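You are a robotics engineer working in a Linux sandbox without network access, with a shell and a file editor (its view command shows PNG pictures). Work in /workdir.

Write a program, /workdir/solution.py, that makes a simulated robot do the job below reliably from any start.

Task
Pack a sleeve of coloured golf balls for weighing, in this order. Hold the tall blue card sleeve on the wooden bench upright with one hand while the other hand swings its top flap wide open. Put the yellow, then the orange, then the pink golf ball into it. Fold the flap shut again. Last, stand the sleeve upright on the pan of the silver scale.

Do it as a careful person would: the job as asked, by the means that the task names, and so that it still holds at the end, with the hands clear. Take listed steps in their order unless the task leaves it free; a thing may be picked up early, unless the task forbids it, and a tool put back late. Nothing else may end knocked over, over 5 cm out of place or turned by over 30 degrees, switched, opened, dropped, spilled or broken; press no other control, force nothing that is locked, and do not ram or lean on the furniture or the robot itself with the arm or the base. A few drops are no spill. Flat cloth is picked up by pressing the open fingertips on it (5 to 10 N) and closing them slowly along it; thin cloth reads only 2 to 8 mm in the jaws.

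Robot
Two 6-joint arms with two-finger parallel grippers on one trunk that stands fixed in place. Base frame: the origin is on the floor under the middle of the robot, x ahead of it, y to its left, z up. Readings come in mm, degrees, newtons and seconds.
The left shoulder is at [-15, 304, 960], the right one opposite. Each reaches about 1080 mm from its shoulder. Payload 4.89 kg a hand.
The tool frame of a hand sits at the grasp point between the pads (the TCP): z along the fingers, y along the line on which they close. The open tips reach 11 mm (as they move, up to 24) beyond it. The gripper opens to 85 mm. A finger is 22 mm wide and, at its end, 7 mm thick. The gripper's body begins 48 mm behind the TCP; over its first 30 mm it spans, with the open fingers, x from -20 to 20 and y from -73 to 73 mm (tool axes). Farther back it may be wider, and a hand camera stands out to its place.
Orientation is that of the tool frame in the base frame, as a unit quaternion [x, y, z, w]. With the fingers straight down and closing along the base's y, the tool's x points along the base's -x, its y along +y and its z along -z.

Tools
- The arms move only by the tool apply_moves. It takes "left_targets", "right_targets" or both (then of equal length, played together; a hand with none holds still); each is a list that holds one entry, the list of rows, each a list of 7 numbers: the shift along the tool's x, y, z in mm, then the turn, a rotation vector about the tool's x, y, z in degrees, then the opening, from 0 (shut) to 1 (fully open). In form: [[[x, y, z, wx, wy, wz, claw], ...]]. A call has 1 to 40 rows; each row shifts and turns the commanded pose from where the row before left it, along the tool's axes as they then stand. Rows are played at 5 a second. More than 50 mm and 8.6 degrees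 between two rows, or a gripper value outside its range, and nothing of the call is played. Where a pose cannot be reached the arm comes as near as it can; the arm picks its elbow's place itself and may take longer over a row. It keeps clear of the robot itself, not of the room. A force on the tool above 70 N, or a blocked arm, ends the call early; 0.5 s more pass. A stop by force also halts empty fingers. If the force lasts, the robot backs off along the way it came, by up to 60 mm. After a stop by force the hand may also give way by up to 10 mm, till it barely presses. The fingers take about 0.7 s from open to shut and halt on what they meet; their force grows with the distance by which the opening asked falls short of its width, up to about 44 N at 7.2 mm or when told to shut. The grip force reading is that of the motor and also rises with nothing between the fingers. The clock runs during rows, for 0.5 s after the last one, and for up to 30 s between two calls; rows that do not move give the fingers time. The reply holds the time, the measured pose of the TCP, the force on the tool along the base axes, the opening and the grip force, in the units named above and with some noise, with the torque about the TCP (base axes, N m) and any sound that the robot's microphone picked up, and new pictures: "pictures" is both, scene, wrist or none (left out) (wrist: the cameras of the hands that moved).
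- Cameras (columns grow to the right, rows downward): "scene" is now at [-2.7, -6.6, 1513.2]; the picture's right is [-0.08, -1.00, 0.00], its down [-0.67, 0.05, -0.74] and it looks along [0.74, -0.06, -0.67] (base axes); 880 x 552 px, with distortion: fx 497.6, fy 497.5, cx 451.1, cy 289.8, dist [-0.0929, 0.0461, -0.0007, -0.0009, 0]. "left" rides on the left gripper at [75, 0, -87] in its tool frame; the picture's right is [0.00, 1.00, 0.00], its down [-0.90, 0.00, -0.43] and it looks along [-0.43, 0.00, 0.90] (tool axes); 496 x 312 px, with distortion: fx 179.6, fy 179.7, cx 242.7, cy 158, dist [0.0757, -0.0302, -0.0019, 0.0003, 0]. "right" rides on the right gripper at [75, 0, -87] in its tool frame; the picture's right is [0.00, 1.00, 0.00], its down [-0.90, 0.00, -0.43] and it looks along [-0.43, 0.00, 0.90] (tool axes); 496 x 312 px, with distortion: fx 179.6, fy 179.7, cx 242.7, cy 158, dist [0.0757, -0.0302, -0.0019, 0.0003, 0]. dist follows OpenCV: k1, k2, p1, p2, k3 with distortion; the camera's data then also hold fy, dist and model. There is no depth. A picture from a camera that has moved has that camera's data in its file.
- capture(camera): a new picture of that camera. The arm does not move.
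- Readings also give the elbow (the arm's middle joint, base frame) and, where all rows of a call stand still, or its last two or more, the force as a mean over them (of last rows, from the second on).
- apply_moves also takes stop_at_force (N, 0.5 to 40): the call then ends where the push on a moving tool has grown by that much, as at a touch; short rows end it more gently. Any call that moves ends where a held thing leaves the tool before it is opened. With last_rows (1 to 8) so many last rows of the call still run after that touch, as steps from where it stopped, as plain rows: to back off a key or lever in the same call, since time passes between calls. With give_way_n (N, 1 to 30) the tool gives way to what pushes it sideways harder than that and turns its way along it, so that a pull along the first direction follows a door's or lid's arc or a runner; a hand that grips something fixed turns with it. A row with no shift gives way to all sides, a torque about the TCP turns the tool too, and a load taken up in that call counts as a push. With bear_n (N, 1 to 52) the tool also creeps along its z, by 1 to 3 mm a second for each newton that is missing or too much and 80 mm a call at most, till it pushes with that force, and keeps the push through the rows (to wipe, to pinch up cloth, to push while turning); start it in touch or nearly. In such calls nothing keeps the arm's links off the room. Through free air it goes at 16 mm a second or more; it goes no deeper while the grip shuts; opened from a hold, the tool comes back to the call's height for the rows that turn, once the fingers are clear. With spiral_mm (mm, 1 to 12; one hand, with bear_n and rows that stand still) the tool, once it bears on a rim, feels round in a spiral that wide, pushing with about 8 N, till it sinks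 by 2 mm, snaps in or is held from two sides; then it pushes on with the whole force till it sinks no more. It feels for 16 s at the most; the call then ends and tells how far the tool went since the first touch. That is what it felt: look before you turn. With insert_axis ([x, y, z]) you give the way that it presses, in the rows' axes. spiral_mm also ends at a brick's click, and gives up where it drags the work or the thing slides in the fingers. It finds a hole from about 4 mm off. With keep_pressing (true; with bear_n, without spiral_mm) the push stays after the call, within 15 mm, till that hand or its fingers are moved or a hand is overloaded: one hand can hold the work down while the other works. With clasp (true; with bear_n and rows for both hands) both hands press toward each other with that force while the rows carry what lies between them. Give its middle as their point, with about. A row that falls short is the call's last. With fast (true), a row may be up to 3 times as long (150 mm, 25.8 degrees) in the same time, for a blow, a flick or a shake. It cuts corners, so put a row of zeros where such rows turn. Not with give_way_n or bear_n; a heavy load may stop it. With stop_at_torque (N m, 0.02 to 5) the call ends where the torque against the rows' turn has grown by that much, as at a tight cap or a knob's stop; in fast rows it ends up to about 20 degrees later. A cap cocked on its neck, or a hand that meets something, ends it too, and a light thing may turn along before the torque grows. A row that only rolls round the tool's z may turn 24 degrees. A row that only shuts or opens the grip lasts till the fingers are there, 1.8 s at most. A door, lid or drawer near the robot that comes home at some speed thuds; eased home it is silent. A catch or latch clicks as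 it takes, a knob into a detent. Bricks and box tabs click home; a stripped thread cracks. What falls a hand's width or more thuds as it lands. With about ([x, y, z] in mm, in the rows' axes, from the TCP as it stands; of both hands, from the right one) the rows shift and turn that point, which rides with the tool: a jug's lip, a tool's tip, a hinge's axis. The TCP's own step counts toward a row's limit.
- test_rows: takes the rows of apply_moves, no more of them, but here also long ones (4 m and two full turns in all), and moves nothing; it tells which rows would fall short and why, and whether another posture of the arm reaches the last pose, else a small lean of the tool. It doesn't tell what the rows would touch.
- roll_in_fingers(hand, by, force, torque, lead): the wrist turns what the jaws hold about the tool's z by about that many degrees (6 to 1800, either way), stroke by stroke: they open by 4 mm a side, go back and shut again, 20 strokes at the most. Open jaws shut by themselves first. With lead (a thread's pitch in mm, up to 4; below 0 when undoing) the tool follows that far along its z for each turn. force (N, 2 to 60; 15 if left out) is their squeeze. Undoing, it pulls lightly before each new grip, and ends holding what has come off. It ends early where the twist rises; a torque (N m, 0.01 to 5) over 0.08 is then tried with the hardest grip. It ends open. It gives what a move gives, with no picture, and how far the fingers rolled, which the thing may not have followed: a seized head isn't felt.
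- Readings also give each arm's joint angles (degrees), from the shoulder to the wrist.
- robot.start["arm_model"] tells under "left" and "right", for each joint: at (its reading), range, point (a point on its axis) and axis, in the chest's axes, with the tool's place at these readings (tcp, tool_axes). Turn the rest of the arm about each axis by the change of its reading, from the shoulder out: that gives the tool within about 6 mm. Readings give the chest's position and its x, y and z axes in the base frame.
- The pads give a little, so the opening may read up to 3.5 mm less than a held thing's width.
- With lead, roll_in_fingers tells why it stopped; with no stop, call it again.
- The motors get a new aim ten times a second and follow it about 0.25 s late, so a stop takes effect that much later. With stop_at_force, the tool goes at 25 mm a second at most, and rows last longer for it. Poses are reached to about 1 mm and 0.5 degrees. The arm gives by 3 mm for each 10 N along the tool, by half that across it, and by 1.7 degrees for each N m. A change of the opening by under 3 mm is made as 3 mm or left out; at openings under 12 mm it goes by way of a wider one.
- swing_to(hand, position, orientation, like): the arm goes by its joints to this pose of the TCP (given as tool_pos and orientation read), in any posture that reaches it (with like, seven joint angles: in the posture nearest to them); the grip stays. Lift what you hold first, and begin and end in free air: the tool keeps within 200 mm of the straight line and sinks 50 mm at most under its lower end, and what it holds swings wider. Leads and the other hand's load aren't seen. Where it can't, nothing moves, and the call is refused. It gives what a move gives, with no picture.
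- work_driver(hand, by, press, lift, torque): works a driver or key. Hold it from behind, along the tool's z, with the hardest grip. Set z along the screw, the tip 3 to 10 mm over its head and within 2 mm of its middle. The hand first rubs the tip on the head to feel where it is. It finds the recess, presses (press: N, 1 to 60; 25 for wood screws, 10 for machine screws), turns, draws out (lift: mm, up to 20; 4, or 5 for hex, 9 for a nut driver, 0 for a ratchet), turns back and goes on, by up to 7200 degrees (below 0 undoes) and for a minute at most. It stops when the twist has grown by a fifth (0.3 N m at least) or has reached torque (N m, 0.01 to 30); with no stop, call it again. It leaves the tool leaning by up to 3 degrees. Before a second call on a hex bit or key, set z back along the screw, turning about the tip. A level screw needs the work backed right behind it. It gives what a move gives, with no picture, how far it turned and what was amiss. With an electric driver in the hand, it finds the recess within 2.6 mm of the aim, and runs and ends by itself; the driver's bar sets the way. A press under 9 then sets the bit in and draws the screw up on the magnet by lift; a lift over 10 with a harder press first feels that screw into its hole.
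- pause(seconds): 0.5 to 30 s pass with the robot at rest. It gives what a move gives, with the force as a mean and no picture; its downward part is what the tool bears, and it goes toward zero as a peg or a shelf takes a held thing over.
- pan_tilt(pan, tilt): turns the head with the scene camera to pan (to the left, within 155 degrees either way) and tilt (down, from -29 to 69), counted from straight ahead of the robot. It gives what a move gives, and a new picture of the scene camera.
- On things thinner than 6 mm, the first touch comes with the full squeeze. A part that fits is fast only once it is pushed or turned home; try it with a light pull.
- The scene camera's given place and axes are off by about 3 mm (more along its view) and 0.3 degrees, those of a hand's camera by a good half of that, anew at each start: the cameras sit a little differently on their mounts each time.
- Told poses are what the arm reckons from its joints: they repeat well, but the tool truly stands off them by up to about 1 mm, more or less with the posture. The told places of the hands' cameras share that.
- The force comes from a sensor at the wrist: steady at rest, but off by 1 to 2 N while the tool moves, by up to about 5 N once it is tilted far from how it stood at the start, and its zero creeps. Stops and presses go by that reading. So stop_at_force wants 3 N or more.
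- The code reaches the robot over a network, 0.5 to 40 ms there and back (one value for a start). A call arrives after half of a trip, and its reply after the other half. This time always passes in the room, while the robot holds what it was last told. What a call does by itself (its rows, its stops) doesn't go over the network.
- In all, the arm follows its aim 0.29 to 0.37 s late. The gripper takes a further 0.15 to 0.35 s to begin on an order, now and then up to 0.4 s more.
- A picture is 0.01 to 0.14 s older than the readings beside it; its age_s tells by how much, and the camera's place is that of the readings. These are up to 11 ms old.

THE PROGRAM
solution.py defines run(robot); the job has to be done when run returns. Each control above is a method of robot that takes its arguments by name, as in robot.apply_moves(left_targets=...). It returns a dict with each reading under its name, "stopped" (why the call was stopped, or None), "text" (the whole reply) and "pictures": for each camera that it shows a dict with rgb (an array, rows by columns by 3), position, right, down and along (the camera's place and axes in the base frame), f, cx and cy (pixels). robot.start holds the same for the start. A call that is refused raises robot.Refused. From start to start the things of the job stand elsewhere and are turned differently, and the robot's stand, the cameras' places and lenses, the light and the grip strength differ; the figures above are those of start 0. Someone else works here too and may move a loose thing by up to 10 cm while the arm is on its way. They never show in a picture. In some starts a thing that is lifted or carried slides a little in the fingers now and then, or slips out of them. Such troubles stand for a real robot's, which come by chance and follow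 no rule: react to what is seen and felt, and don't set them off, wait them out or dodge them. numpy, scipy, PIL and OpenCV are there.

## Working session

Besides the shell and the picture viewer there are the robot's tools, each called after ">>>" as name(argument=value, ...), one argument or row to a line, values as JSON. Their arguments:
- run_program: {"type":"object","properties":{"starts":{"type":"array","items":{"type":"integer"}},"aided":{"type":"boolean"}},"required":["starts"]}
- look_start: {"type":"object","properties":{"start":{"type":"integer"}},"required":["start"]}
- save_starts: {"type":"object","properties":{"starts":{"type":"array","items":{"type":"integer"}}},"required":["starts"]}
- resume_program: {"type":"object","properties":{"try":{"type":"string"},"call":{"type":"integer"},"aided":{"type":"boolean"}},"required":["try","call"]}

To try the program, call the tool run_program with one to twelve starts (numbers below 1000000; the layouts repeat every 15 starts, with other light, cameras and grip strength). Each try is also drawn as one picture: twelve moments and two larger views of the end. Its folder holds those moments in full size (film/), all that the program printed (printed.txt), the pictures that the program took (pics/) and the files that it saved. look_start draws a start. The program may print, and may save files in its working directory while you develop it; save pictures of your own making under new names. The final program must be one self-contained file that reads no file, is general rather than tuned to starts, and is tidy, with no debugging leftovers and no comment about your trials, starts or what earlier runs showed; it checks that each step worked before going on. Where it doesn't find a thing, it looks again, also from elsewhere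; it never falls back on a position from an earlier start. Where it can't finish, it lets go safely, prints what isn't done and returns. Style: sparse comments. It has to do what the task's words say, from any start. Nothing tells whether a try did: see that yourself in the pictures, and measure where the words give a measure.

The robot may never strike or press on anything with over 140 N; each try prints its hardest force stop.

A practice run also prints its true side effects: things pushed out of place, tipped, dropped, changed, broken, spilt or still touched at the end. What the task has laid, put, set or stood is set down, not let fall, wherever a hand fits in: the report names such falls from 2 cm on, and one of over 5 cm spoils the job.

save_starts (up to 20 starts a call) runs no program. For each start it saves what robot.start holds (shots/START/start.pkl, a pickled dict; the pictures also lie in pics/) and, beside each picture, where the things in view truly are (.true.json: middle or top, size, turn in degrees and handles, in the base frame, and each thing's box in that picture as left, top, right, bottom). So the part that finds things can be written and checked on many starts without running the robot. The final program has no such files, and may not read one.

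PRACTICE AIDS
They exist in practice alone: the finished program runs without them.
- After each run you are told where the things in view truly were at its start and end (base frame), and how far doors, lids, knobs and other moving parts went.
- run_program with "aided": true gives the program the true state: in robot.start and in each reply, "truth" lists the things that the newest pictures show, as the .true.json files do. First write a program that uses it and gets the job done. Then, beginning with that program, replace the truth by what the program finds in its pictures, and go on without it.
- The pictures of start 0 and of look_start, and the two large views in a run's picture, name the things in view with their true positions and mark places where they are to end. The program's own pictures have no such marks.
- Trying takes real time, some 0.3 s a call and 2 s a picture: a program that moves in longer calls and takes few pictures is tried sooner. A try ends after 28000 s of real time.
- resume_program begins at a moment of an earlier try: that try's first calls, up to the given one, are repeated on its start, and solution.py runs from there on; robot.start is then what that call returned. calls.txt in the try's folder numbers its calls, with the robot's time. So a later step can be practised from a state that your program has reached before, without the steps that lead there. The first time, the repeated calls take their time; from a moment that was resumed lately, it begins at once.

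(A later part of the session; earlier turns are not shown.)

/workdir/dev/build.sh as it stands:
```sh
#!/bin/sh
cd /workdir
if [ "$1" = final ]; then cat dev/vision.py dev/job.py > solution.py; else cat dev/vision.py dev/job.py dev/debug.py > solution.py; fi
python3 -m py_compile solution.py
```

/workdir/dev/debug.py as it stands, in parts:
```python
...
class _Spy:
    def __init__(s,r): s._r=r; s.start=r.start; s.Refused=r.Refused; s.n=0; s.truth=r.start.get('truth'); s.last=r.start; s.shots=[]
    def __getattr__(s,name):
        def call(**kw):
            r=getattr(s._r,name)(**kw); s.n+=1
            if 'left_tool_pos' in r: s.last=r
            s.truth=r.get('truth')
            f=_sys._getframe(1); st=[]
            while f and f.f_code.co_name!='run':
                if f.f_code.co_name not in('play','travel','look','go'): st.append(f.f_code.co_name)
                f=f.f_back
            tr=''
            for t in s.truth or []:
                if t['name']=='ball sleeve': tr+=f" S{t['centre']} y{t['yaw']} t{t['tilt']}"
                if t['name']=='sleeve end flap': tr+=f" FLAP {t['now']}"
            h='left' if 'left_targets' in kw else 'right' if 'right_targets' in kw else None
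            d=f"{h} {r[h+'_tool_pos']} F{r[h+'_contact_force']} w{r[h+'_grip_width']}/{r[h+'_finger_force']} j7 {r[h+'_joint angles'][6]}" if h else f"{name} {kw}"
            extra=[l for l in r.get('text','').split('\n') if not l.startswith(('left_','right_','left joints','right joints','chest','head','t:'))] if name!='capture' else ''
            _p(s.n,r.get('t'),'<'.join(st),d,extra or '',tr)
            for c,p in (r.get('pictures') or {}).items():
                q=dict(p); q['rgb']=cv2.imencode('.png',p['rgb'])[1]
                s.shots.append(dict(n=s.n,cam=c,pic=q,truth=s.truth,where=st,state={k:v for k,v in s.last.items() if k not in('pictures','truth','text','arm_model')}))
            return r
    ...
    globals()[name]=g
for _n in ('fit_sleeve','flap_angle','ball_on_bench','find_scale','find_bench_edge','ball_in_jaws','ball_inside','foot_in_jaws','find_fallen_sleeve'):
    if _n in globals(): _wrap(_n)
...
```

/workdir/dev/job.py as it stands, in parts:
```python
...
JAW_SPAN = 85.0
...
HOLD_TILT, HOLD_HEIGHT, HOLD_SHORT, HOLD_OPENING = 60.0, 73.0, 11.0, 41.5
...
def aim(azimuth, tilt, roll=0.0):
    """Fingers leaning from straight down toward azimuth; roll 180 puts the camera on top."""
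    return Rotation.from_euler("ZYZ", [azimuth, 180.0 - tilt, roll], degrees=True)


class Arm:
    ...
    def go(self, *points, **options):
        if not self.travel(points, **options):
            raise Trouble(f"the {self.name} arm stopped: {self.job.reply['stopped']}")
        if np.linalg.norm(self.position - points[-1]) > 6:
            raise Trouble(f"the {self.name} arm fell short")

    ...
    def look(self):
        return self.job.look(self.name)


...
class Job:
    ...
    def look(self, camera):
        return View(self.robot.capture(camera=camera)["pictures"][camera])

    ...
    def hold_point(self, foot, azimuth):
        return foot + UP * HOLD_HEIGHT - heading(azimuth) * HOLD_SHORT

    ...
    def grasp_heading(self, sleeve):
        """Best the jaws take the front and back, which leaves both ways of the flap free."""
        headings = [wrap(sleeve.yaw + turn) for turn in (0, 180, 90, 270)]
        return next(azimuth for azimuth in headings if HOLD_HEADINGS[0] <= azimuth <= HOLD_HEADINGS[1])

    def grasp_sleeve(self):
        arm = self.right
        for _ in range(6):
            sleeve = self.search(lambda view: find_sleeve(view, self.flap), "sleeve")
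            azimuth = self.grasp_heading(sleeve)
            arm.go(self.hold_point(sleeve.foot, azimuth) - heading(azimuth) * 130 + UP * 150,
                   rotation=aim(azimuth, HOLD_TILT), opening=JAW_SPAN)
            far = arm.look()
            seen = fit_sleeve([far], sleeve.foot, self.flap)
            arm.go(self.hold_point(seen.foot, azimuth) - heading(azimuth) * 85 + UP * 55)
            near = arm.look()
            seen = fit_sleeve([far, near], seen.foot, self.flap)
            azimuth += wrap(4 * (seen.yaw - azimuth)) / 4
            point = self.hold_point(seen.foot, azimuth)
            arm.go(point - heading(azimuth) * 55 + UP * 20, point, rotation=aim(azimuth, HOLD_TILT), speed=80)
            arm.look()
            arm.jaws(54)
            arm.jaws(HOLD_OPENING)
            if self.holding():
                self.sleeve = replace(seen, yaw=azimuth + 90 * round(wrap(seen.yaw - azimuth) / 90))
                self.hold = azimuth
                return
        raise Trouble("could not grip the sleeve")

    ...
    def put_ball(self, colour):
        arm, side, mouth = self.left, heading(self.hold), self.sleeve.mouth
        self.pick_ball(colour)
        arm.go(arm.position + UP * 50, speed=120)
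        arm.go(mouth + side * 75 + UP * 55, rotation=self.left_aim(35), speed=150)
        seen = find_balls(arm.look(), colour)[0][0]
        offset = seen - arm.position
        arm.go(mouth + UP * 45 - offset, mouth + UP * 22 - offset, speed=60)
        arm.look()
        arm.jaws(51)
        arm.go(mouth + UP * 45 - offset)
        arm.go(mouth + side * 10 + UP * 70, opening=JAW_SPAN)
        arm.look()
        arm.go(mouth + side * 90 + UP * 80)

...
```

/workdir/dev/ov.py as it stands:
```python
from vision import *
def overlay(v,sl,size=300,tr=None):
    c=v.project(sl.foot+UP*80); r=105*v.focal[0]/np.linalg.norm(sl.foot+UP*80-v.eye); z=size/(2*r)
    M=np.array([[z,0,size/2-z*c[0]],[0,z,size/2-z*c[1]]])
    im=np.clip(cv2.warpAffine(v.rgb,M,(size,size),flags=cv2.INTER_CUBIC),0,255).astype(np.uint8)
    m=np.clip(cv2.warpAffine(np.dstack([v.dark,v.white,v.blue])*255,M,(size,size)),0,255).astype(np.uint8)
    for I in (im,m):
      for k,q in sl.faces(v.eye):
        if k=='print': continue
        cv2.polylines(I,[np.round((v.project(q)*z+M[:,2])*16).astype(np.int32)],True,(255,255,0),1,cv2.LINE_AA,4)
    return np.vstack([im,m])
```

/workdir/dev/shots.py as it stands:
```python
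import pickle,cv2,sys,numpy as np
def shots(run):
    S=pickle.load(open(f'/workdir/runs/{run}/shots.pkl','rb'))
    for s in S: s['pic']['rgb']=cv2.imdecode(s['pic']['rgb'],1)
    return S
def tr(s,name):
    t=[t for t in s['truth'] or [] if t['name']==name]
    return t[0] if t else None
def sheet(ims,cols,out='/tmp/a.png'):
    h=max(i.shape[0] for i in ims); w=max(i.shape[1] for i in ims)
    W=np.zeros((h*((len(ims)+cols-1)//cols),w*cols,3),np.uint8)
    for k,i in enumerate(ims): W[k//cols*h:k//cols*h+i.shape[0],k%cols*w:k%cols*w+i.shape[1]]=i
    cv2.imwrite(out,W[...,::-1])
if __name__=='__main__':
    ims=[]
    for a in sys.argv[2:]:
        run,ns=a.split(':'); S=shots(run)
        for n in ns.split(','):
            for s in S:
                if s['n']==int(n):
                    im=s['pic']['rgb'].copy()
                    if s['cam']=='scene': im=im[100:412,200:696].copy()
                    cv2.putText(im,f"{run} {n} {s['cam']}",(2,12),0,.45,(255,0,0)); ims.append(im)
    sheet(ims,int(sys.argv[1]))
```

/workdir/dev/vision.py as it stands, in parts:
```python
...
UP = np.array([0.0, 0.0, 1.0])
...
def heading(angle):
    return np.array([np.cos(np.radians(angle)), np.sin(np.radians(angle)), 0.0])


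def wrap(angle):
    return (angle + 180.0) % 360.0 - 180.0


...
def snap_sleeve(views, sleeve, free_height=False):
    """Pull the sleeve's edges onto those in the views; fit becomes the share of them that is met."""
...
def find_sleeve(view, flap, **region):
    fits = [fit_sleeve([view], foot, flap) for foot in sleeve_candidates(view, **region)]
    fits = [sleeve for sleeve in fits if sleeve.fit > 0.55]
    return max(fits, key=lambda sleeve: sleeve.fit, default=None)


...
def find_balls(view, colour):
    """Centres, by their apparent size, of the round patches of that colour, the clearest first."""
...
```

```bash
cd /workdir; cat shots/0/pics/000_scene.true.json | head -c 5000; cat dev/kin.py; cat dev/t4.py
```

```text
{"time_s": 0.0, "things": [{"name": "ball sleeve", "centre": [642.0, -273.0, 966.0], "size": [47.0, 47.0, 133.0], "yaw": -82.0, "tilt": 0, "foot_top_z": [900.0, 1033.0], "box": [551, 230, 599, 308]}, {"name": "sleeve end flap", "centre": [638.0, -273.0, 1052.0], "handles": [[650.0, -272.0, 1064.0]], "moves": "turns", "axis": [0.14, -0.99, 0.0], "pivot": [619.0, -276.0, 1033.0], "now": 44.8, "shut_open": [0.0, 150.0], "box": [568, 216, 600, 248]}, {"name": "golf ball", "centre": [669.0, 78.0, 935.0], "size": [43.0, 43.0, 43.0], "yaw": -100.0, "tilt": 70, "foot_top_z": [905.0, 965.0], "box": [360, 271, 384, 295]}, {"name": "golf ball", "centre": [669.0, 180.0, 935.0], "size": [43.0, 43.0, 43.0], "yaw": -110.0, "tilt": 70, "foot_top_z": [905.0, 966.0], "box": [302, 274, 326, 299]}, {"name": "golf ball", "centre": [669.0, 283.0, 935.0], "size": [43.0, 43.0, 43.0], "yaw": -79.0, "tilt": 70, "foot_top_z": [907.0, 964.0], "box": [243, 277, 269, 301]}, {"name": "kitchen scale pan", "top": [758.0, -120.0, 918.0], "size": [146.0, 140.0], "yaw": -90.0}, {"name":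 "golf ball", "centre": [720.0, 129.0, 935.0], "size": [43.0, 43.0, 43.0], "yaw": -107.0, "tilt": 70, "foot_top_z": [907.0, 963.0], "box": [334, 254, 357, 278]}]}import numpy as np, pickle
from scipy.spatial.transform import Rotation as Ro
from scipy.optimize import least_squares
M=pickle.load(open('/workdir/shots/0/start.pkl','rb'))['arm_model']
O=np.array([0,0,960.])
def fk(h,q,pts=False):
    m=M[h]; R=np.eye(3); t=np.zeros(3); P=[]
    for i in range(7):
        p=np.array(m['point'][i]); a=np.array(m['axis'][i])
        P.append(R@p+t+O)
        if i==2: continue
        r=Ro.from_rotvec(a/np.linalg.norm(a)*np.radians(q[i]-m['at'][i])).as_matrix()
        t=t+R@(p-r@p); R=R@r
    p=R@np.array(m['tcp'])+t+O; A=R@np.array(m['tool_axes']).T
    return (p,A,np.array(P)) if pts else (p,A)
def ik(h,p,A,q0):
    idx=[0,1,3,4,5,6]
    def f(x):
        q=np.zeros(7); q[idx]=x; pp,AA=fk(h,q)
        return np.r_[pp-p,300*Ro.from_matrix(AA@A.T).as_rotvec()]
    r=least_squares(f,np.array(q0,float)[idx]); q=np.zeros(7); q[idx]=r.x
    return q,np.linalg.norm(r.fun)
def ori(az,tilt,roll=0):
    # tilt from straight down toward azimuth az; roll 0: camera below/behind
    return (Ro.from_euler('z',az,degrees=True)*Ro.from_euler('y',180-tilt,degrees=True)*Ro.from_euler('z',roll,degrees=True)).as_matrix()
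import sys; sys.path.insert(0,'dev')
from shots import *
from ov import *
from scipy.spatial.transform import Rotation as Ro
np.set_printoptions(precision=1,suppress=True,linewidth=200)
for run in sys.argv[1:]:
    for s in shots(run):
        v=View(s['pic']); t=tr(s,'ball sleeve'); f=tr(s,'sleeve end flap'); w=s['where']
        if t and (w[0] in('grasp_sleeve','view_sleeve')):
            foot=np.array([*t['centre'][:2],t['foot_top_z'][0]]); fl=f['now'] if f else 45
            r=fit_sleeve([v],foot+[7,-6,0],fl); q=snap_sleeve([v],Sleeve(foot+[3,-3,0],t['yaw']+5,fl))
            print(run,s['n'],s['cam'],w[0],np.r_[(r.foot-foot)[:2],wrap(r.yaw-t['yaw']),r.fit*100],np.r_[(q.foot-foot)[:2],wrap(q.yaw-t['yaw']),q.fit*100])
        if w[0] in('pick_ball','put_ball') and s['cam']=='left':
            B=np.array([t['centre'] for t in s['truth'] if t['name']=='golf ball'])
            for c in ('yellow',):
                for b in find_balls(v,c): print(run,s['n'],c,b,b-B[np.linalg.norm(B-b,axis=1).argmin()])
```

View /workdir/start0/pics/000_scene.png

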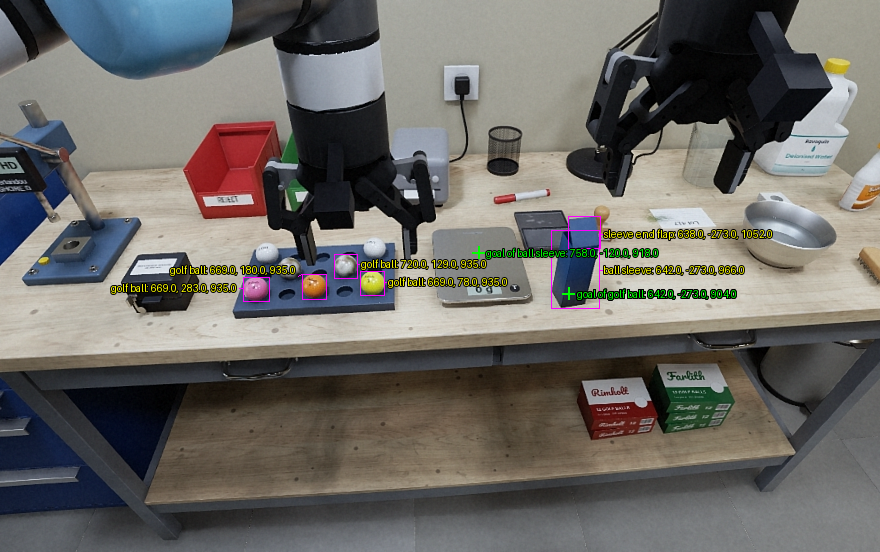

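```bash
cd /workdir; python3 dev/shots.py 3 009_start0:6,8,10,14,19,21,26,28,31,33,36,40
```

```text
(no output)
```

View /tmp/a.png

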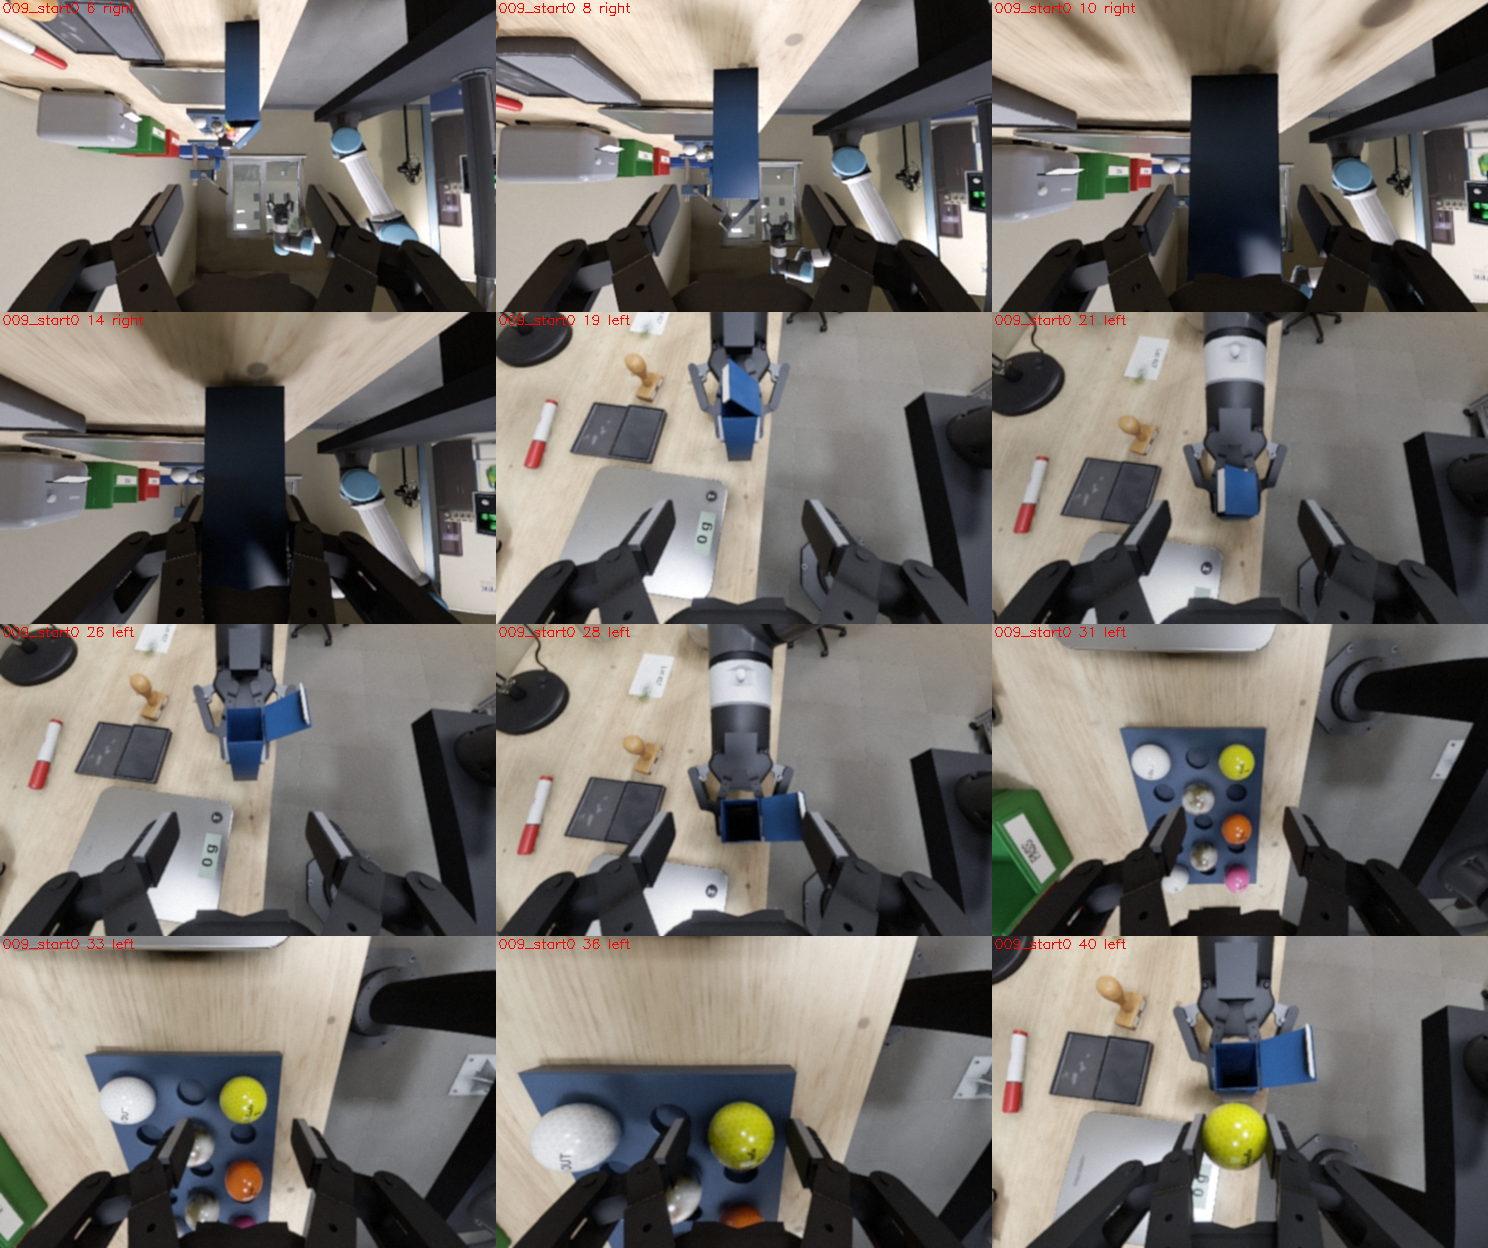

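```bash
cd /workdir; python3 - <<'E'
s=open('dev/job.py').read()
s=s.replace("seen = find_balls(arm.look(), colour)[0][0]","seen = find_balls(arm.look(), colour)[0]")
old=s[s.index("            arm.go(self.hold_point(sleeve.foot, azimuth) - heading(azimuth) * 130 + UP * 150,"):s.index("            azimuth += wrap(4 *")]
new='''            arm.go(sleeve.foot - heading(azimuth) * 80 + UP * 215, rotation=aim(azimuth, 20), opening=JAW_SPAN)
            far = arm.look()
            x, y = sleeve.foot[:2]
            seen = find_sleeve(far, self.flap, xs=(x - 130, x + 130), ys=(y - 130, y + 130))
            if seen is None or np.linalg.norm(seen.foot - sleeve.foot) > 30:
                continue
            azimuth = self.grasp_heading(seen)
            arm.go(self.hold_point(seen.foot, azimuth) - heading(azimuth) * 85 + UP * 55, rotation=aim(azimuth, HOLD_TILT))
            near = arm.look()
            seen = snap_sleeve([far, near], seen)
'''
s=s.replace(old,new)
open('dev/job.py','w').write(s)
s=open('dev/debug.py').read()
s=s.replace("for _n in ('fit_sleeve',","for _n in ('find_sleeve','fit_sleeve',")
s=s.replace("""            h='left' if""","""                if t['name']=='kitchen scale pan' and t['top']!=getattr(s,'pan',None): tr+=f" PAN {t['top']}"; s.pan=t['top']
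            bs=[t['centre'] for t in s.truth or [] if t['name']=='golf ball']
            s.balls=getattr(s,'balls',[])
            for b in bs:
                if not any(np.linalg.norm(np.subtract(b,o))<2.5 for o in s.balls): tr+=f" B{b}"; s.balls.append(b)
            h='left' if""")
open('dev/debug.py','w').write(s)
E
dev/build.sh
```

```text
(no output)
```

>>> run_program(
  starts=[0,1,2,3,4,5],
  aided=true,
)

```text
start 0: the program crashed; ended at 3 s after 1 calls; force stops 0; side effects: none; picture: runs/010_start0/film.png
truly, at the start (base frame, mm): ball sleeve middle [642.0, -273.0, 966.0], turned -82.0 degrees; sleeve end flap middle [638.0, -273.0, 1052.0], turned to 44.8 degrees (shut 0.0, open 150.0); golf ball middle [669.0, 78.0, 935.0], turned -100.0 degrees; golf ball middle [669.0, 180.0, 935.0], turned -110.0 degrees; golf ball middle [669.0, 283.0, 935.0], turned -79.0 degrees; kitchen scale pan top [758.0, -120.0, 918.0], turned -90.0 degrees; golf ball middle [720.0, 129.0, 935.0], turned -107.0 degrees
truly, at the end (base frame, mm): ball sleeve middle [642.0, -273.0, 966.0], turned -82.0 degrees; sleeve end flap middle [638.0, -273.0, 1052.0], turned to 44.8 degrees (shut 0.0, open 150.0); golf ball middle [669.0, 78.0, 935.0], turned -100.0 degrees; golf ball middle [669.0, 180.0, 935.0], turned -110.0 degrees; golf ball middle [669.0, 283.0, 935.0], turned -79.0 degrees; kitchen scale pan top [758.0, -120.0, 918.0], turned -90.0 degrees; sphere case hook middle [653.0, 494.0, 930.0], turned to 0.0 degrees (shut 0.0, open 60.0); sphere case lid middle [698.0, 460.0, 957.0], turned to -0.0 degrees (shut 0.0, open 110.0); tester lever middle [775.0, 631.0, 1183.0], turned to -0.0 degrees (shut 0.0, open 55.0);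 reference sphere case middle [700.0, 460.0, 915.0], turned 90.0 degrees
truly, parts that move: sleeve end flap turns from 0 (shut) to 150 (open) degrees: 44.8 at the start, 44.8 to 44.8 on the way, 44.8 at the end; sphere case hook turns from 0 (shut) to 60 (open) degrees: 0 at the start, 0 to 0 on the way, 0 at the end; sphere case lid turns from 0 (shut) to 110 (open) degrees: -0 at the start, -0 to -0 on the way, -0 at the end; tester lever turns from 0 (shut) to 55 (open) degrees: -0 at the start, -0 to -0 on the way, -0 at the end
Traceback (most recent call last):
  File "solution.py", line 766, in run
    try: _run(spy)
         ~~~~^^^^^
  File "solution.py", line 717, in run
    Job(robot).run()
    ~~~~~~~~~~~~~~^^
  File "solution.py", line 706, in run
    self.survey()
    ~~~~~~~~~~~^^
  File "solution.py", line 550, in survey
    self.park_left()
    ~~~~~~~~~~~~~~^^
  File "solution.py", line 547, in park_left
    arm.go(PARK["left"], rotation=aim(-90, 0, 180), speed=240, opening=JAW_SPAN)
    ~~~~~~^^^^^^^^^^^^^^^^^^^^^^^^^^^^^^^^^^^^^^^^^^^^^^^^^^^^^^^^^^^^^^^^^^^^^^
  File "solution.py", line 497, in go
    if not self.travel(points, **options):
           ~~~~~~~~~~~^^^^^^^^^^^^^^^^^^^
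  File "solution.py", line 494, in travel
    return self.play(rows + [np.zeros(6)] * ("stop_at_force" not in options), **options)
           ~~~~~~~~~^^^^^^^^^^^^^^^^^^^^^^^^^^^^^^^^^^^^^^^^^^^^^^^^^^^^^^^^^^^^^^^^^^^^
  File "solution.py", line 478, in play
    if self.job.note(self.job.robot.apply_moves(**targets, **options))["stopped"]:
                     ~~~~~~~~~~~~~~~~~~~~~~~~~~^^^^^^^^^^^^^^^^^^^^^^
  File "solution.py", line 746, in call
    if not any(np.linalg.norm(np.subtract(b,o))<2.5 for o in s.balls): tr+=f" B{b}"; s.balls.append(b)
                                                             ^^^^^^^
TypeError: 'function' object is not iterable

start 1: the program crashed; ended at 3 s after 1 calls; force stops 0; side effects: none; picture: runs/010_start1/film.png
truly, at the start (base frame, mm): ball sleeve middle [634.0, -296.0, 966.0], turned -49.0 degrees; sleeve end flap middle [631.0, -298.0, 1052.0], turned to 44.8 degrees (shut 0.0, open 150.0); golf ball middle [619.0, 128.0, 935.0], turned -100.0 degrees; golf ball middle [619.0, 230.0, 935.0], turned -110.0 degrees; golf ball middle [619.0, 333.0, 935.0], turned -79.0 degrees; kitchen scale pan top [708.0, -70.0, 918.0], turned -90.0 degrees; kitchen scale tare button middle [604.0, -125.0, 919.0], slid to -0.0 (shut 0.0, open 2.0)
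truly, at the end (base frame, mm): ball sleeve middle [634.0, -296.0, 966.0], turned -49.0 degrees; sleeve end flap middle [631.0, -298.0, 1052.0], turned to 44.8 degrees (shut 0.0, open 150.0); golf ball middle [619.0, 128.0, 935.0], turned -100.0 degrees; golf ball middle [619.0, 230.0, 935.0], turned -110.0 degrees; golf ball middle [619.0, 333.0, 935.0], turned -79.0 degrees; kitchen scale pan top [708.0, -70.0, 918.0], turned -90.0 degrees; sphere case hook middle [603.0, 544.0, 930.0], turned to 0.0 degrees (shut 0.0, open 60.0); sphere case lid middle [648.0, 510.0, 957.0], turned to -0.0 degrees (shut 0.0, open 110.0); tester lever middle [725.0, 680.0, 1183.0], turned to -0.0 degrees (shut 0.0, open 55.0); reference sphere case middle [650.0, 510.0, 915.0], turned 90.0 degrees; kitchen scale tare button middle [604.0, -125.0, 919.0], slid to -0.0 (shut 0.0, open 2.0); golf ball middle [670.0, 282.0, 935.0], turned -82.0 degrees
truly, parts that move: sleeve end flap turns from 0 (shut) to 150 (open) degrees: 44.8 at the start, 44.8 to 44.8 on the way, 44.8 at the end; kitchen scale tare button slides from 0 (shut) to 2 (open) mm: -0 at the start, -0 to -0 on the way, -0 at the end; sphere case hook turns from 0 (shut) to 60 (open) degrees: 0 at the start, 0 to 0 on the way, 0 at the end; sphere case lid turns from 0 (shut) to 110 (open) degrees: -0 at the start, -0 to -0 on the way, -0 at the end; tester lever turns from 0 (shut) to 55 (open) degrees: -0 at the start, -0 to -0 on the way, -0 at the end
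Traceback (most recent call last):
  File "solution.py", line 766, in run
    try: _run(spy)
         ~~~~^^^^^
  File "solution.py", line 717, in run
    Job(robot).run()
    ~~~~~~~~~~~~~~^^
  File "solution.py", line 706, in run
    self.survey()
    ~~~~~~~~~~~^^
  File "solution.py", line 550, in survey
    self.park_left()
    ~~~~~~~~~~~~~~^^
  File "solution.py", line 547, in park_left
    arm.go(PARK["left"], rotation=aim(-90, 0, 180), speed=240, opening=JAW_SPAN)
    ~~~~~~^^^^^^^^^^^^^^^^^^^^^^^^^^^^^^^^^^^^^^^^^^^^^^^^^^^^^^^^^^^^^^^^^^^^^^
  File "solution.py", line 497, in go
    if not self.travel(points, **options):
           ~~~~~~~~~~~^^^^^^^^^^^^^^^^^^^
  File "solution.py", line 494, in travel
    return self.play(rows + [np.zeros(6)] * ("stop_at_force" not in options), **options)
           ~~~~~~~~~^^^^^^^^^^^^^^^^^^^^^^^^^^^^^^^^^^^^^^^^^^^^^^^^^^^^^^^^^^^^^^^^^^^^
  File "solution.py", line 478, in play
    if self.job.note(self.job.robot.apply_moves(**targets, **options))["stopped"]:
                     ~~~~~~~~~~~~~~~~~~~~~~~~~~^^^^^^^^^^^^^^^^^^^^^^
  File "solution.py", line 746, in call
    if not any(np.linalg.norm(np.subtract(b,o))<2.5 for o in s.balls): tr+=f" B{b}"; s.balls.append(b)
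                                                             ^^^^^^^
TypeError: 'function' object is not iterable

start 2: the program crashed; ended at 3 s after 1 calls; force stops 0; side effects: none; picture: runs/010_start2/film.png
truly, at the start (base frame, mm): ball sleeve middle [589.0, -266.0, 966.0], turned 87.0 degrees; sleeve end flap middle [593.0, -266.0, 1052.0], turned to 44.8 degrees (shut 0.0, open 150.0); golf ball middle [619.0, 78.0, 935.0], turned -100.0 degrees; golf ball middle [619.0, 180.0, 935.0], turned -110.0 degrees; golf ball middle [619.0, 283.0, 935.0], turned -79.0 degrees; kitchen scale pan top [708.0, -120.0, 918.0], turned -90.0 degrees; golf ball middle [670.0, 129.0, 935.0], turned -107.0 degrees; kitchen scale tare button middle [604.0, -175.0, 919.0], slid to -0.0 (shut 0.0, open 2.0); golf ball middle [670.0, 232.0, 935.0], turned -82.0 degrees; blue sample tray middle [670.0, 180.0, 910.0], turned 90.0 degrees; golf ball middle [721.0, 78.0, 935.0], turned -112.0 degrees
truly, at the end (base frame, mm): ball sleeve middle [589.0, -266.0, 966.0], turned 87.0 degrees; sleeve end flap middle [593.0, -266.0, 1052.0], turned to 44.8 degrees (shut 0.0, open 150.0); golf ball middle [619.0, 78.0, 935.0], turned -100.0 degrees; golf ball middle [619.0, 180.0, 935.0], turned -110.0 degrees; golf ball middle [619.0, 283.0, 935.0], turned -79.0 degrees; kitchen scale pan top [708.0, -120.0, 918.0], turned -90.0 degrees; sphere case hook middle [603.0, 494.0, 930.0], turned to 0.0 degrees (shut 0.0, open 60.0); tester lever middle [725.0, 630.0, 1183.0], turned to -0.0 degrees (shut 0.0, open 55.0); sphere case lid middle [648.0, 460.0, 957.0], turned to -0.0 degrees (shut 0.0, open 110.0); reference sphere case middle [650.0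, 460.0, 915.0], turned 90.0 degrees; kitchen scale tare button middle [604.0, -175.0, 919.0], slid to -0.0 (shut 0.0, open 2.0)
truly, parts that move: sleeve end flap turns from 0 (shut) to 150 (open) degrees: 44.8 at the start, 44.8 to 44.8 on the way, 44.8 at the end; kitchen scale tare button slides from 0 (shut) to 2 (open) mm: -0 at the start, -0 to -0 on the way, -0 at the end; sphere case hook turns from 0 (shut) to 60 (open) degrees: 0 at the start, 0 to 0 on the way, 0 at the end; tester lever turns from 0 (shut) to 55 (open) degrees: -0 at the start, -0 to -0 on the way, -0 at the end; sphere case lid turns from 0 (shut) to 110 (open) degrees: -0 at the start, -0 to -0 on the way, -0 at the end
Traceback (most recent call last):
  File "solution.py", line 766, in run
    try: _run(spy)
         ~~~~^^^^^
  File "solution.py", line 717, in run
    Job(robot).run()
    ~~~~~~~~~~~~~~^^
  File "solution.py", line 706, in run
    self.survey()
    ~~~~~~~~~~~^^
  File "solution.py", line 550, in survey
    self.park_left()
    ~~~~~~~~~~~~~~^^
  File "solution.py", line 547, in park_left
    arm.go(PARK["left"], rotation=aim(-90, 0, 180), speed=240, opening=JAW_SPAN)
    ~~~~~~^^^^^^^^^^^^^^^^^^^^^^^^^^^^^^^^^^^^^^^^^^^^^^^^^^^^^^^^^^^^^^^^^^^^^^
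  File "solution.py", line 497, in go
    if not self.travel(points, **options):
           ~~~~~~~~~~~^^^^^^^^^^^^^^^^^^^
  File "solution.py", line 494, in travel
    return self.play(rows + [np.zeros(6)] * ("stop_at_force" not in options), **options)
           ~~~~~~~~~^^^^^^^^^^^^^^^^^^^^^^^^^^^^^^^^^^^^^^^^^^^^^^^^^^^^^^^^^^^^^^^^^^^^
  File "solution.py", line 478, in play
    if self.job.note(self.job.robot.apply_moves(**targets, **options))["stopped"]:
                     ~~~~~~~~~~~~~~~~~~~~~~~~~~^^^^^^^^^^^^^^^^^^^^^^
  File "solution.py", line 746, in call
    if not any(np.linalg.norm(np.subtract(b,o))<2.5 for o in s.balls): tr+=f" B{b}"; s.balls.append(b)
                                                             ^^^^^^^
TypeError: 'function' object is not iterable

start 3: the program crashed; ended at 3 s after 1 calls; force stops 0; side effects: none; picture: runs/010_start3/film.png
truly, at the start (base frame, mm): ball sleeve middle [638.0, -480.0, 966.0], turned 10.0 degrees; sleeve end flap middle [639.0, -484.0, 1052.0], turned to 44.8 degrees (shut 0.0, open 150.0); golf ball middle [669.0, 28.0, 935.0], turned -100.0 degrees; golf ball middle [669.0, 130.0, 935.0], turned -110.0 degrees; golf ball middle [669.0, 233.0, 935.0], turned -79.0 degrees; kitchen scale pan top [758.0, -170.0, 918.0], turned -90.0 degrees
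truly, at the end (base frame, mm): ball sleeve middle [638.0, -480.0, 966.0], turned 10.0 degrees; sleeve end flap middle [639.0, -484.0, 1052.0], turned to 44.8 degrees (shut 0.0, open 150.0); golf ball middle [669.0, 28.0, 935.0], turned -100.0 degrees; golf ball middle [669.0, 130.0, 935.0], turned -110.0 degrees; golf ball middle [669.0, 233.0, 935.0], turned -79.0 degrees; kitchen scale pan top [758.0, -170.0, 918.0], turned -90.0 degrees; sphere case hook middle [653.0, 444.0, 930.0], turned to 0.0 degrees (shut 0.0, open 60.0); tester lever middle [775.0, 581.0, 1183.0], turned to -0.0 degrees (shut 0.0, open 55.0); sphere case lid middle [698.0, 410.0, 957.0], turned to -0.0 degrees (shut 0.0, open 110.0); reference sphere case middle [700.0, 410.0, 915.0], turned 90.0 degrees
truly, parts that move: sleeve end flap turns from 0 (shut) to 150 (open) degrees: 44.8 at the start, 44.8 to 44.8 on the way, 44.8 at the end; sphere case hook turns from 0 (shut) to 60 (open) degrees: 0 at the start, 0 to 0 on the way, 0 at the end; tester lever turns from 0 (shut) to 55 (open) degrees: -0 at the start, -0 to -0 on the way, -0 at the end; sphere case lid turns from 0 (shut) to 110 (open) degrees: -0 at the start, -0 to -0 on the way, -0 at the end
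Traceback (most recent call last):
  File "solution.py", line 766, in run
    try: _run(spy)
         ~~~~^^^^^
  File "solution.py", line 717, in run
    Job(robot).run()
    ~~~~~~~~~~~~~~^^
  File "solution.py", line 706, in run
    self.survey()
    ~~~~~~~~~~~^^
  File "solution.py", line 550, in survey
    self.park_left()
    ~~~~~~~~~~~~~~^^
  File "solution.py", line 547, in park_left
    arm.go(PARK["left"], rotation=aim(-90, 0, 180), speed=240, opening=JAW_SPAN)
    ~~~~~~^^^^^^^^^^^^^^^^^^^^^^^^^^^^^^^^^^^^^^^^^^^^^^^^^^^^^^^^^^^^^^^^^^^^^^
  File "solution.py", line 497, in go
    if not self.travel(points, **options):
           ~~~~~~~~~~~^^^^^^^^^^^^^^^^^^^
  File "solution.py", line 494, in travel
    return self.play(rows + [np.zeros(6)] * ("stop_at_force" not in options), **options)
           ~~~~~~~~~^^^^^^^^^^^^^^^^^^^^^^^^^^^^^^^^^^^^^^^^^^^^^^^^^^^^^^^^^^^^^^^^^^^^
  File "solution.py", line 478, in play
    if self.job.note(self.job.robot.apply_moves(**targets, **options))["stopped"]:
                     ~~~~~~~~~~~~~~~~~~~~~~~~~~^^^^^^^^^^^^^^^^^^^^^^
  File "solution.py", line 746, in call
    if not any(np.linalg.norm(np.subtract(b,o))<2.5 for o in s.balls): tr+=f" B{b}"; s.balls.append(b)
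                                                             ^^^^^^^
TypeError: 'function' object is not iterable

start 4: the program crashed; ended at 3 s after 1 calls; force stops 0; side effects: none; picture: runs/010_start4/film.png
truly, at the start (base frame, mm): ball sleeve middle [592.0, -391.0, 966.0], turned 36.0 degrees; sleeve end flap middle [594.0, -394.0, 1052.0], turned to 44.8 degrees (shut 0.0, open 150.0); golf ball middle [619.0, 78.0, 935.0], turned -100.0 degrees; golf ball middle [619.0, 180.0, 935.0], turned -110.0 degrees; golf ball middle [619.0, 283.0, 935.0], turned -79.0 degrees; kitchen scale pan top [708.0, -120.0, 918.0], turned -90.0 degrees; golf ball middle [670.0, 129.0, 935.0], turned -107.0 degrees; kitchen scale tare button middle [604.0, -175.0, 919.0], slid to -0.0 (shut 0.0, open 2.0); golf ball middle [721.0, 78.0, 935.0], turned -112.0 degrees
truly, at the end (base frame, mm): ball sleeve middle [592.0, -391.0, 966.0], turned 36.0 degrees; sleeve end flap middle [594.0, -394.0, 1052.0], turned to 44.8 degrees (shut 0.0, open 150.0); golf ball middle [619.0, 78.0, 935.0], turned -100.0 degrees; golf ball middle [619.0, 180.0, 935.0], turned -110.0 degrees; golf ball middle [619.0, 283.0, 935.0], turned -79.0 degrees; kitchen scale pan top [708.0, -120.0, 918.0], turned -90.0 degrees; sphere case hook middle [603.0, 494.0, 930.0], turned to 0.0 degrees (shut 0.0, open 60.0); tester lever middle [725.0, 630.0, 1183.0], turned to -0.0 degrees (shut 0.0, open 55.0); sphere case lid middle [648.0, 460.0, 957.0], turned to -0.0 degrees (shut 0.0, open 110.0); reference sphere case middle [650.0, 460.0, 915.0], turned 90.0 degrees
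truly, parts that move: sleeve end flap turns from 0 (shut) to 150 (open) degrees: 44.8 at the start, 44.8 to 44.8 on the way, 44.8 at the end; kitchen scale tare button slides from 0 (shut) to 2 (open) mm: -0 at the start, -0 to -0 on the way, -0 at the end; sphere case hook turns from 0 (shut) to 60 (open) degrees: 0 at the start, 0 to 0 on the way, 0 at the end; tester lever turns from 0 (shut) to 55 (open) degrees: -0 at the start, -0 to -0 on the way, -0 at the end; sphere case lid turns from 0 (shut) to 110 (open) degrees: -0 at the start, -0 to -0 on the way, -0 at the end
Traceback (most recent call last):
  File "solution.py", line 766, in run
    try: _run(spy)
         ~~~~^^^^^
  File "solution.py", line 717, in run
    Job(robot).run()
    ~~~~~~~~~~~~~~^^
  File "solution.py", line 706, in run
    self.survey()
    ~~~~~~~~~~~^^
  File "solution.py", line 550, in survey
    self.park_left()
    ~~~~~~~~~~~~~~^^
  File "solution.py", line 547, in park_left
    arm.go(PARK["left"], rotation=aim(-90, 0, 180), speed=240, opening=JAW_SPAN)
    ~~~~~~^^^^^^^^^^^^^^^^^^^^^^^^^^^^^^^^^^^^^^^^^^^^^^^^^^^^^^^^^^^^^^^^^^^^^^
  File "solution.py", line 497, in go
    if not self.travel(points, **options):
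           ~~~~~~~~~~~^^^^^^^^^^^^^^^^^^^
  File "solution.py", line 494, in travel
    return self.play(rows + [np.zeros(6)] * ("stop_at_force" not in options), **options)
           ~~~~~~~~~^^^^^^^^^^^^^^^^^^^^^^^^^^^^^^^^^^^^^^^^^^^^^^^^^^^^^^^^^^^^^^^^^^^^
  File "solution.py", line 478, in play
    if self.job.note(self.job.robot.apply_moves(**targets, **options))["stopped"]:
                     ~~~~~~~~~~~~~~~~~~~~~~~~~~^^^^^^^^^^^^^^^^^^^^^^
  File "solution.py", line 746, in call
    if not any(np.linalg.norm(np.subtract(b,o))<2.5 for o in s.balls): tr+=f" B{b}"; s.balls.append(b)
                                                             ^^^^^^^
TypeError: 'function' object is not iterable

start 5: the program crashed; ended at 3 s after 1 calls; force stops 0; side effects: none; picture: runs/010_start5/film.png
truly, at the start (base frame, mm): ball sleeve middle [700.0, -388.0, 966.0], turned 25.0 degrees; sleeve end flap middle [702.0, -392.0, 1052.0], turned to 44.8 degrees (shut 0.0, open 150.0); golf ball middle [619.0, 127.0, 935.0], turned -100.0 degrees; golf ball middle [619.0, 230.0, 935.0], turned -110.0 degrees; golf ball middle [619.0, 333.0, 935.0], turned -79.0 degrees; kitchen scale pan top [708.0, -70.0, 918.0], turned -90.0 degrees; kitchen scale tare button middle [604.0, -125.0, 919.0], slid to -0.0 (shut 0.0, open 2.0); golf ball middle [670.0, 179.0, 935.0], turned -107.0 degrees; kitchen scale middle [690.0, -70.0, 909.0], turned -90.0 degrees
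truly, at the end (base frame, mm): ball sleeve middle [700.0, -388.0, 966.0], turned 25.0 degrees; sleeve end flap middle [702.0, -392.0, 1052.0], turned to 44.8 degrees (shut 0.0, open 150.0); golf ball middle [619.0, 127.0, 935.0], turned -100.0 degrees; golf ball middle [619.0, 230.0, 935.0], turned -110.0 degrees; golf ball middle [619.0, 333.0, 935.0], turned -79.0 degrees; kitchen scale pan top [708.0, -70.0, 918.0], turned -90.0 degrees; sphere case hook middle [603.0, 544.0, 930.0], turned to 0.0 degrees (shut 0.0, open 60.0); sphere case lid middle [648.0, 510.0, 957.0], turned to -0.0 degrees (shut 0.0, open 110.0); tester lever middle [725.0, 680.0, 1183.0], turned to -0.0 degrees (shut 0.0, open 55.0); reference sphere case middle [650.0, 510.0, 915.0], turned 90.0 degrees; golf ball middle [670.0, 281.0, 935.0], turned -82.0 degrees; kitchen scale tare button middle [604.0, -125.0, 919.0], slid to -0.0 (shut 0.0, open 2.0)
truly, parts that move: sleeve end flap turns from 0 (shut) to 150 (open) degrees: 44.8 at the start, 44.8 to 44.8 on the way, 44.8 at the end; kitchen scale tare button slides from 0 (shut) to 2 (open) mm: -0 at the start, -0 to -0 on the way, -0 at the end; sphere case hook turns from 0 (shut) to 60 (open) degrees: 0 at the start, 0 to 0 on the way, 0 at the end; sphere case lid turns from 0 (shut) to 110 (open) degrees: -0 at the start, -0 to -0 on the way, -0 at the end; tester lever turns from 0 (shut) to 55 (open) degrees: -0 at the start, -0 to -0 on the way, -0 at the end
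Traceback (most recent call last):
  File "solution.py", line 766, in run
    try: _run(spy)
         ~~~~^^^^^
  File "solution.py", line 717, in run
    Job(robot).run()
    ~~~~~~~~~~~~~~^^
  File "solution.py", line 706, in run
    self.survey()
    ~~~~~~~~~~~^^
  File "solution.py", line 550, in survey
    self.park_left()
    ~~~~~~~~~~~~~~^^
  File "solution.py", line 547, in park_left
    arm.go(PARK["left"], rotation=aim(-90, 0, 180), speed=240, opening=JAW_SPAN)
    ~~~~~~^^^^^^^^^^^^^^^^^^^^^^^^^^^^^^^^^^^^^^^^^^^^^^^^^^^^^^^^^^^^^^^^^^^^^^
  File "solution.py", line 497, in go
    if not self.travel(points, **options):
           ~~~~~~~~~~~^^^^^^^^^^^^^^^^^^^
  File "solution.py", line 494, in travel
    return self.play(rows + [np.zeros(6)] * ("stop_at_force" not in options), **options)
           ~~~~~~~~~^^^^^^^^^^^^^^^^^^^^^^^^^^^^^^^^^^^^^^^^^^^^^^^^^^^^^^^^^^^^^^^^^^^^
  File "solution.py", line 478, in play
    if self.job.note(self.job.robot.apply_moves(**targets, **options))["stopped"]:
                     ~~~~~~~~~~~~~~~~~~~~~~~~~~^^^^^^^^^^^^^^^^^^^^^^
  File "solution.py", line 746, in call
    if not any(np.linalg.norm(np.subtract(b,o))<2.5 for o in s.balls): tr+=f" B{b}"; s.balls.append(b)
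                                                             ^^^^^^^
TypeError: 'function' object is not iterable
```

```bash
cd /workdir; sed -i "s/s.shots=\[\]$/s.shots=[]; s.balls=[]; s.pan=None/; /s.balls=getattr/d" dev/debug.py; dev/build.sh; rm -rf runs/010*
```

```text
(no output)
```

>>> run_program(
  starts=[1],
  aided=true,
)

```text
start 1: the program ran to its end; ended at 172 s after 125 calls; force stops 0; side effects: none; picture: runs/011_start1/film.png
truly, at the start (base frame, mm): ball sleeve middle [634.0, -296.0, 966.0], turned -49.0 degrees; sleeve end flap middle [631.0, -298.0, 1052.0], turned to 44.8 degrees (shut 0.0, open 150.0); golf ball middle [619.0, 128.0, 935.0], turned -100.0 degrees; golf ball middle [619.0, 230.0, 935.0], turned -110.0 degrees; golf ball middle [619.0, 333.0, 935.0], turned -79.0 degrees; kitchen scale pan top [708.0, -70.0, 918.0], turned -90.0 degrees; kitchen scale tare button middle [604.0, -125.0, 919.0], slid to -0.0 (shut 0.0, open 2.0)
truly, at the end (base frame, mm): ball sleeve middle [707.0, -71.0, 984.0], turned 60.0 degrees; sleeve end flap middle [704.0, -69.0, 1051.0], turned to -0.0 degrees (shut 0.0, open 150.0); kitchen scale pan top [708.0, -70.0, 918.0], turned -90.0 degrees; kitchen scale tare button middle [604.0, -125.0, 919.0], slid to -0.0 (shut 0.0, open 2.0); kitchen scale middle [690.0, -70.0, 909.0], turned -90.0 degrees; ink pad middle [795.0, -225.0, 908.0], turned -90.0 degrees; rubber stamp middle [770.0, -330.0, 939.0], turned -99.0 degrees; label printer power button middle [890.0, 1.0, 983.0], slid to -0.0 (shut 0.0, open 2.0); sphere case hook middle [603.0, 544.0, 930.0], turned to 0.0 degrees (shut 0.0, open 60.0); sphere case lid middle [648.0, 510.0, 957.0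], turned to -0.0 degrees (shut 0.0, open 110.0); marker pen middle [930.0, -200.0, 909.0], turned 102.0 degrees; tester lever middle [725.0, 680.0, 1183.0], turned to -0.0 degrees (shut 0.0, open 55.0); golf ball middle [721.0, 128.0, 935.0], turned -112.0 degrees; reference sphere case middle [650.0, 510.0, 915.0], turned 90.0 degrees; golf ball middle [670.0, 179.0, 935.0], turned -107.0 degrees; golf ball middle [670.0, 282.0, 935.0], turned -82.0 degrees
truly, parts that move: sleeve end flap turns from 0 (shut) to 150 (open) degrees: 44.8 at the start, -0 to 150 on the way, -0 at the end; kitchen scale tare button slides from 0 (shut) to 2 (open) mm: -0 at the start, -0 to -0 on the way, -0 at the end; sphere case hook turns from 0 (shut) to 60 (open) degrees: 0 at the start, 0 to 0 on the way, 0 at the end; sphere case lid turns from 0 (shut) to 110 (open) degrees: -0 at the start, -0 to -0 on the way, -0 at the end; tester lever turns from 0 (shut) to 55 (open) degrees: -0 at the start, -0 to -0 on the way, -0 at the end; right test bench drawer slides from 0 (shut) to 415 (open) mm: 0 at the start, 0 to 0 on the way, 0 at the end; label printer power button slides from 0 (shut) to 2 (open) mm: -0 at the start, -0 to -0 on the way, -0 at the end; left test bench drawer slides from 0 (shut) to 415 (open) mm: 0 at the start, 0 to 0 on the way, 0 at the end
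```

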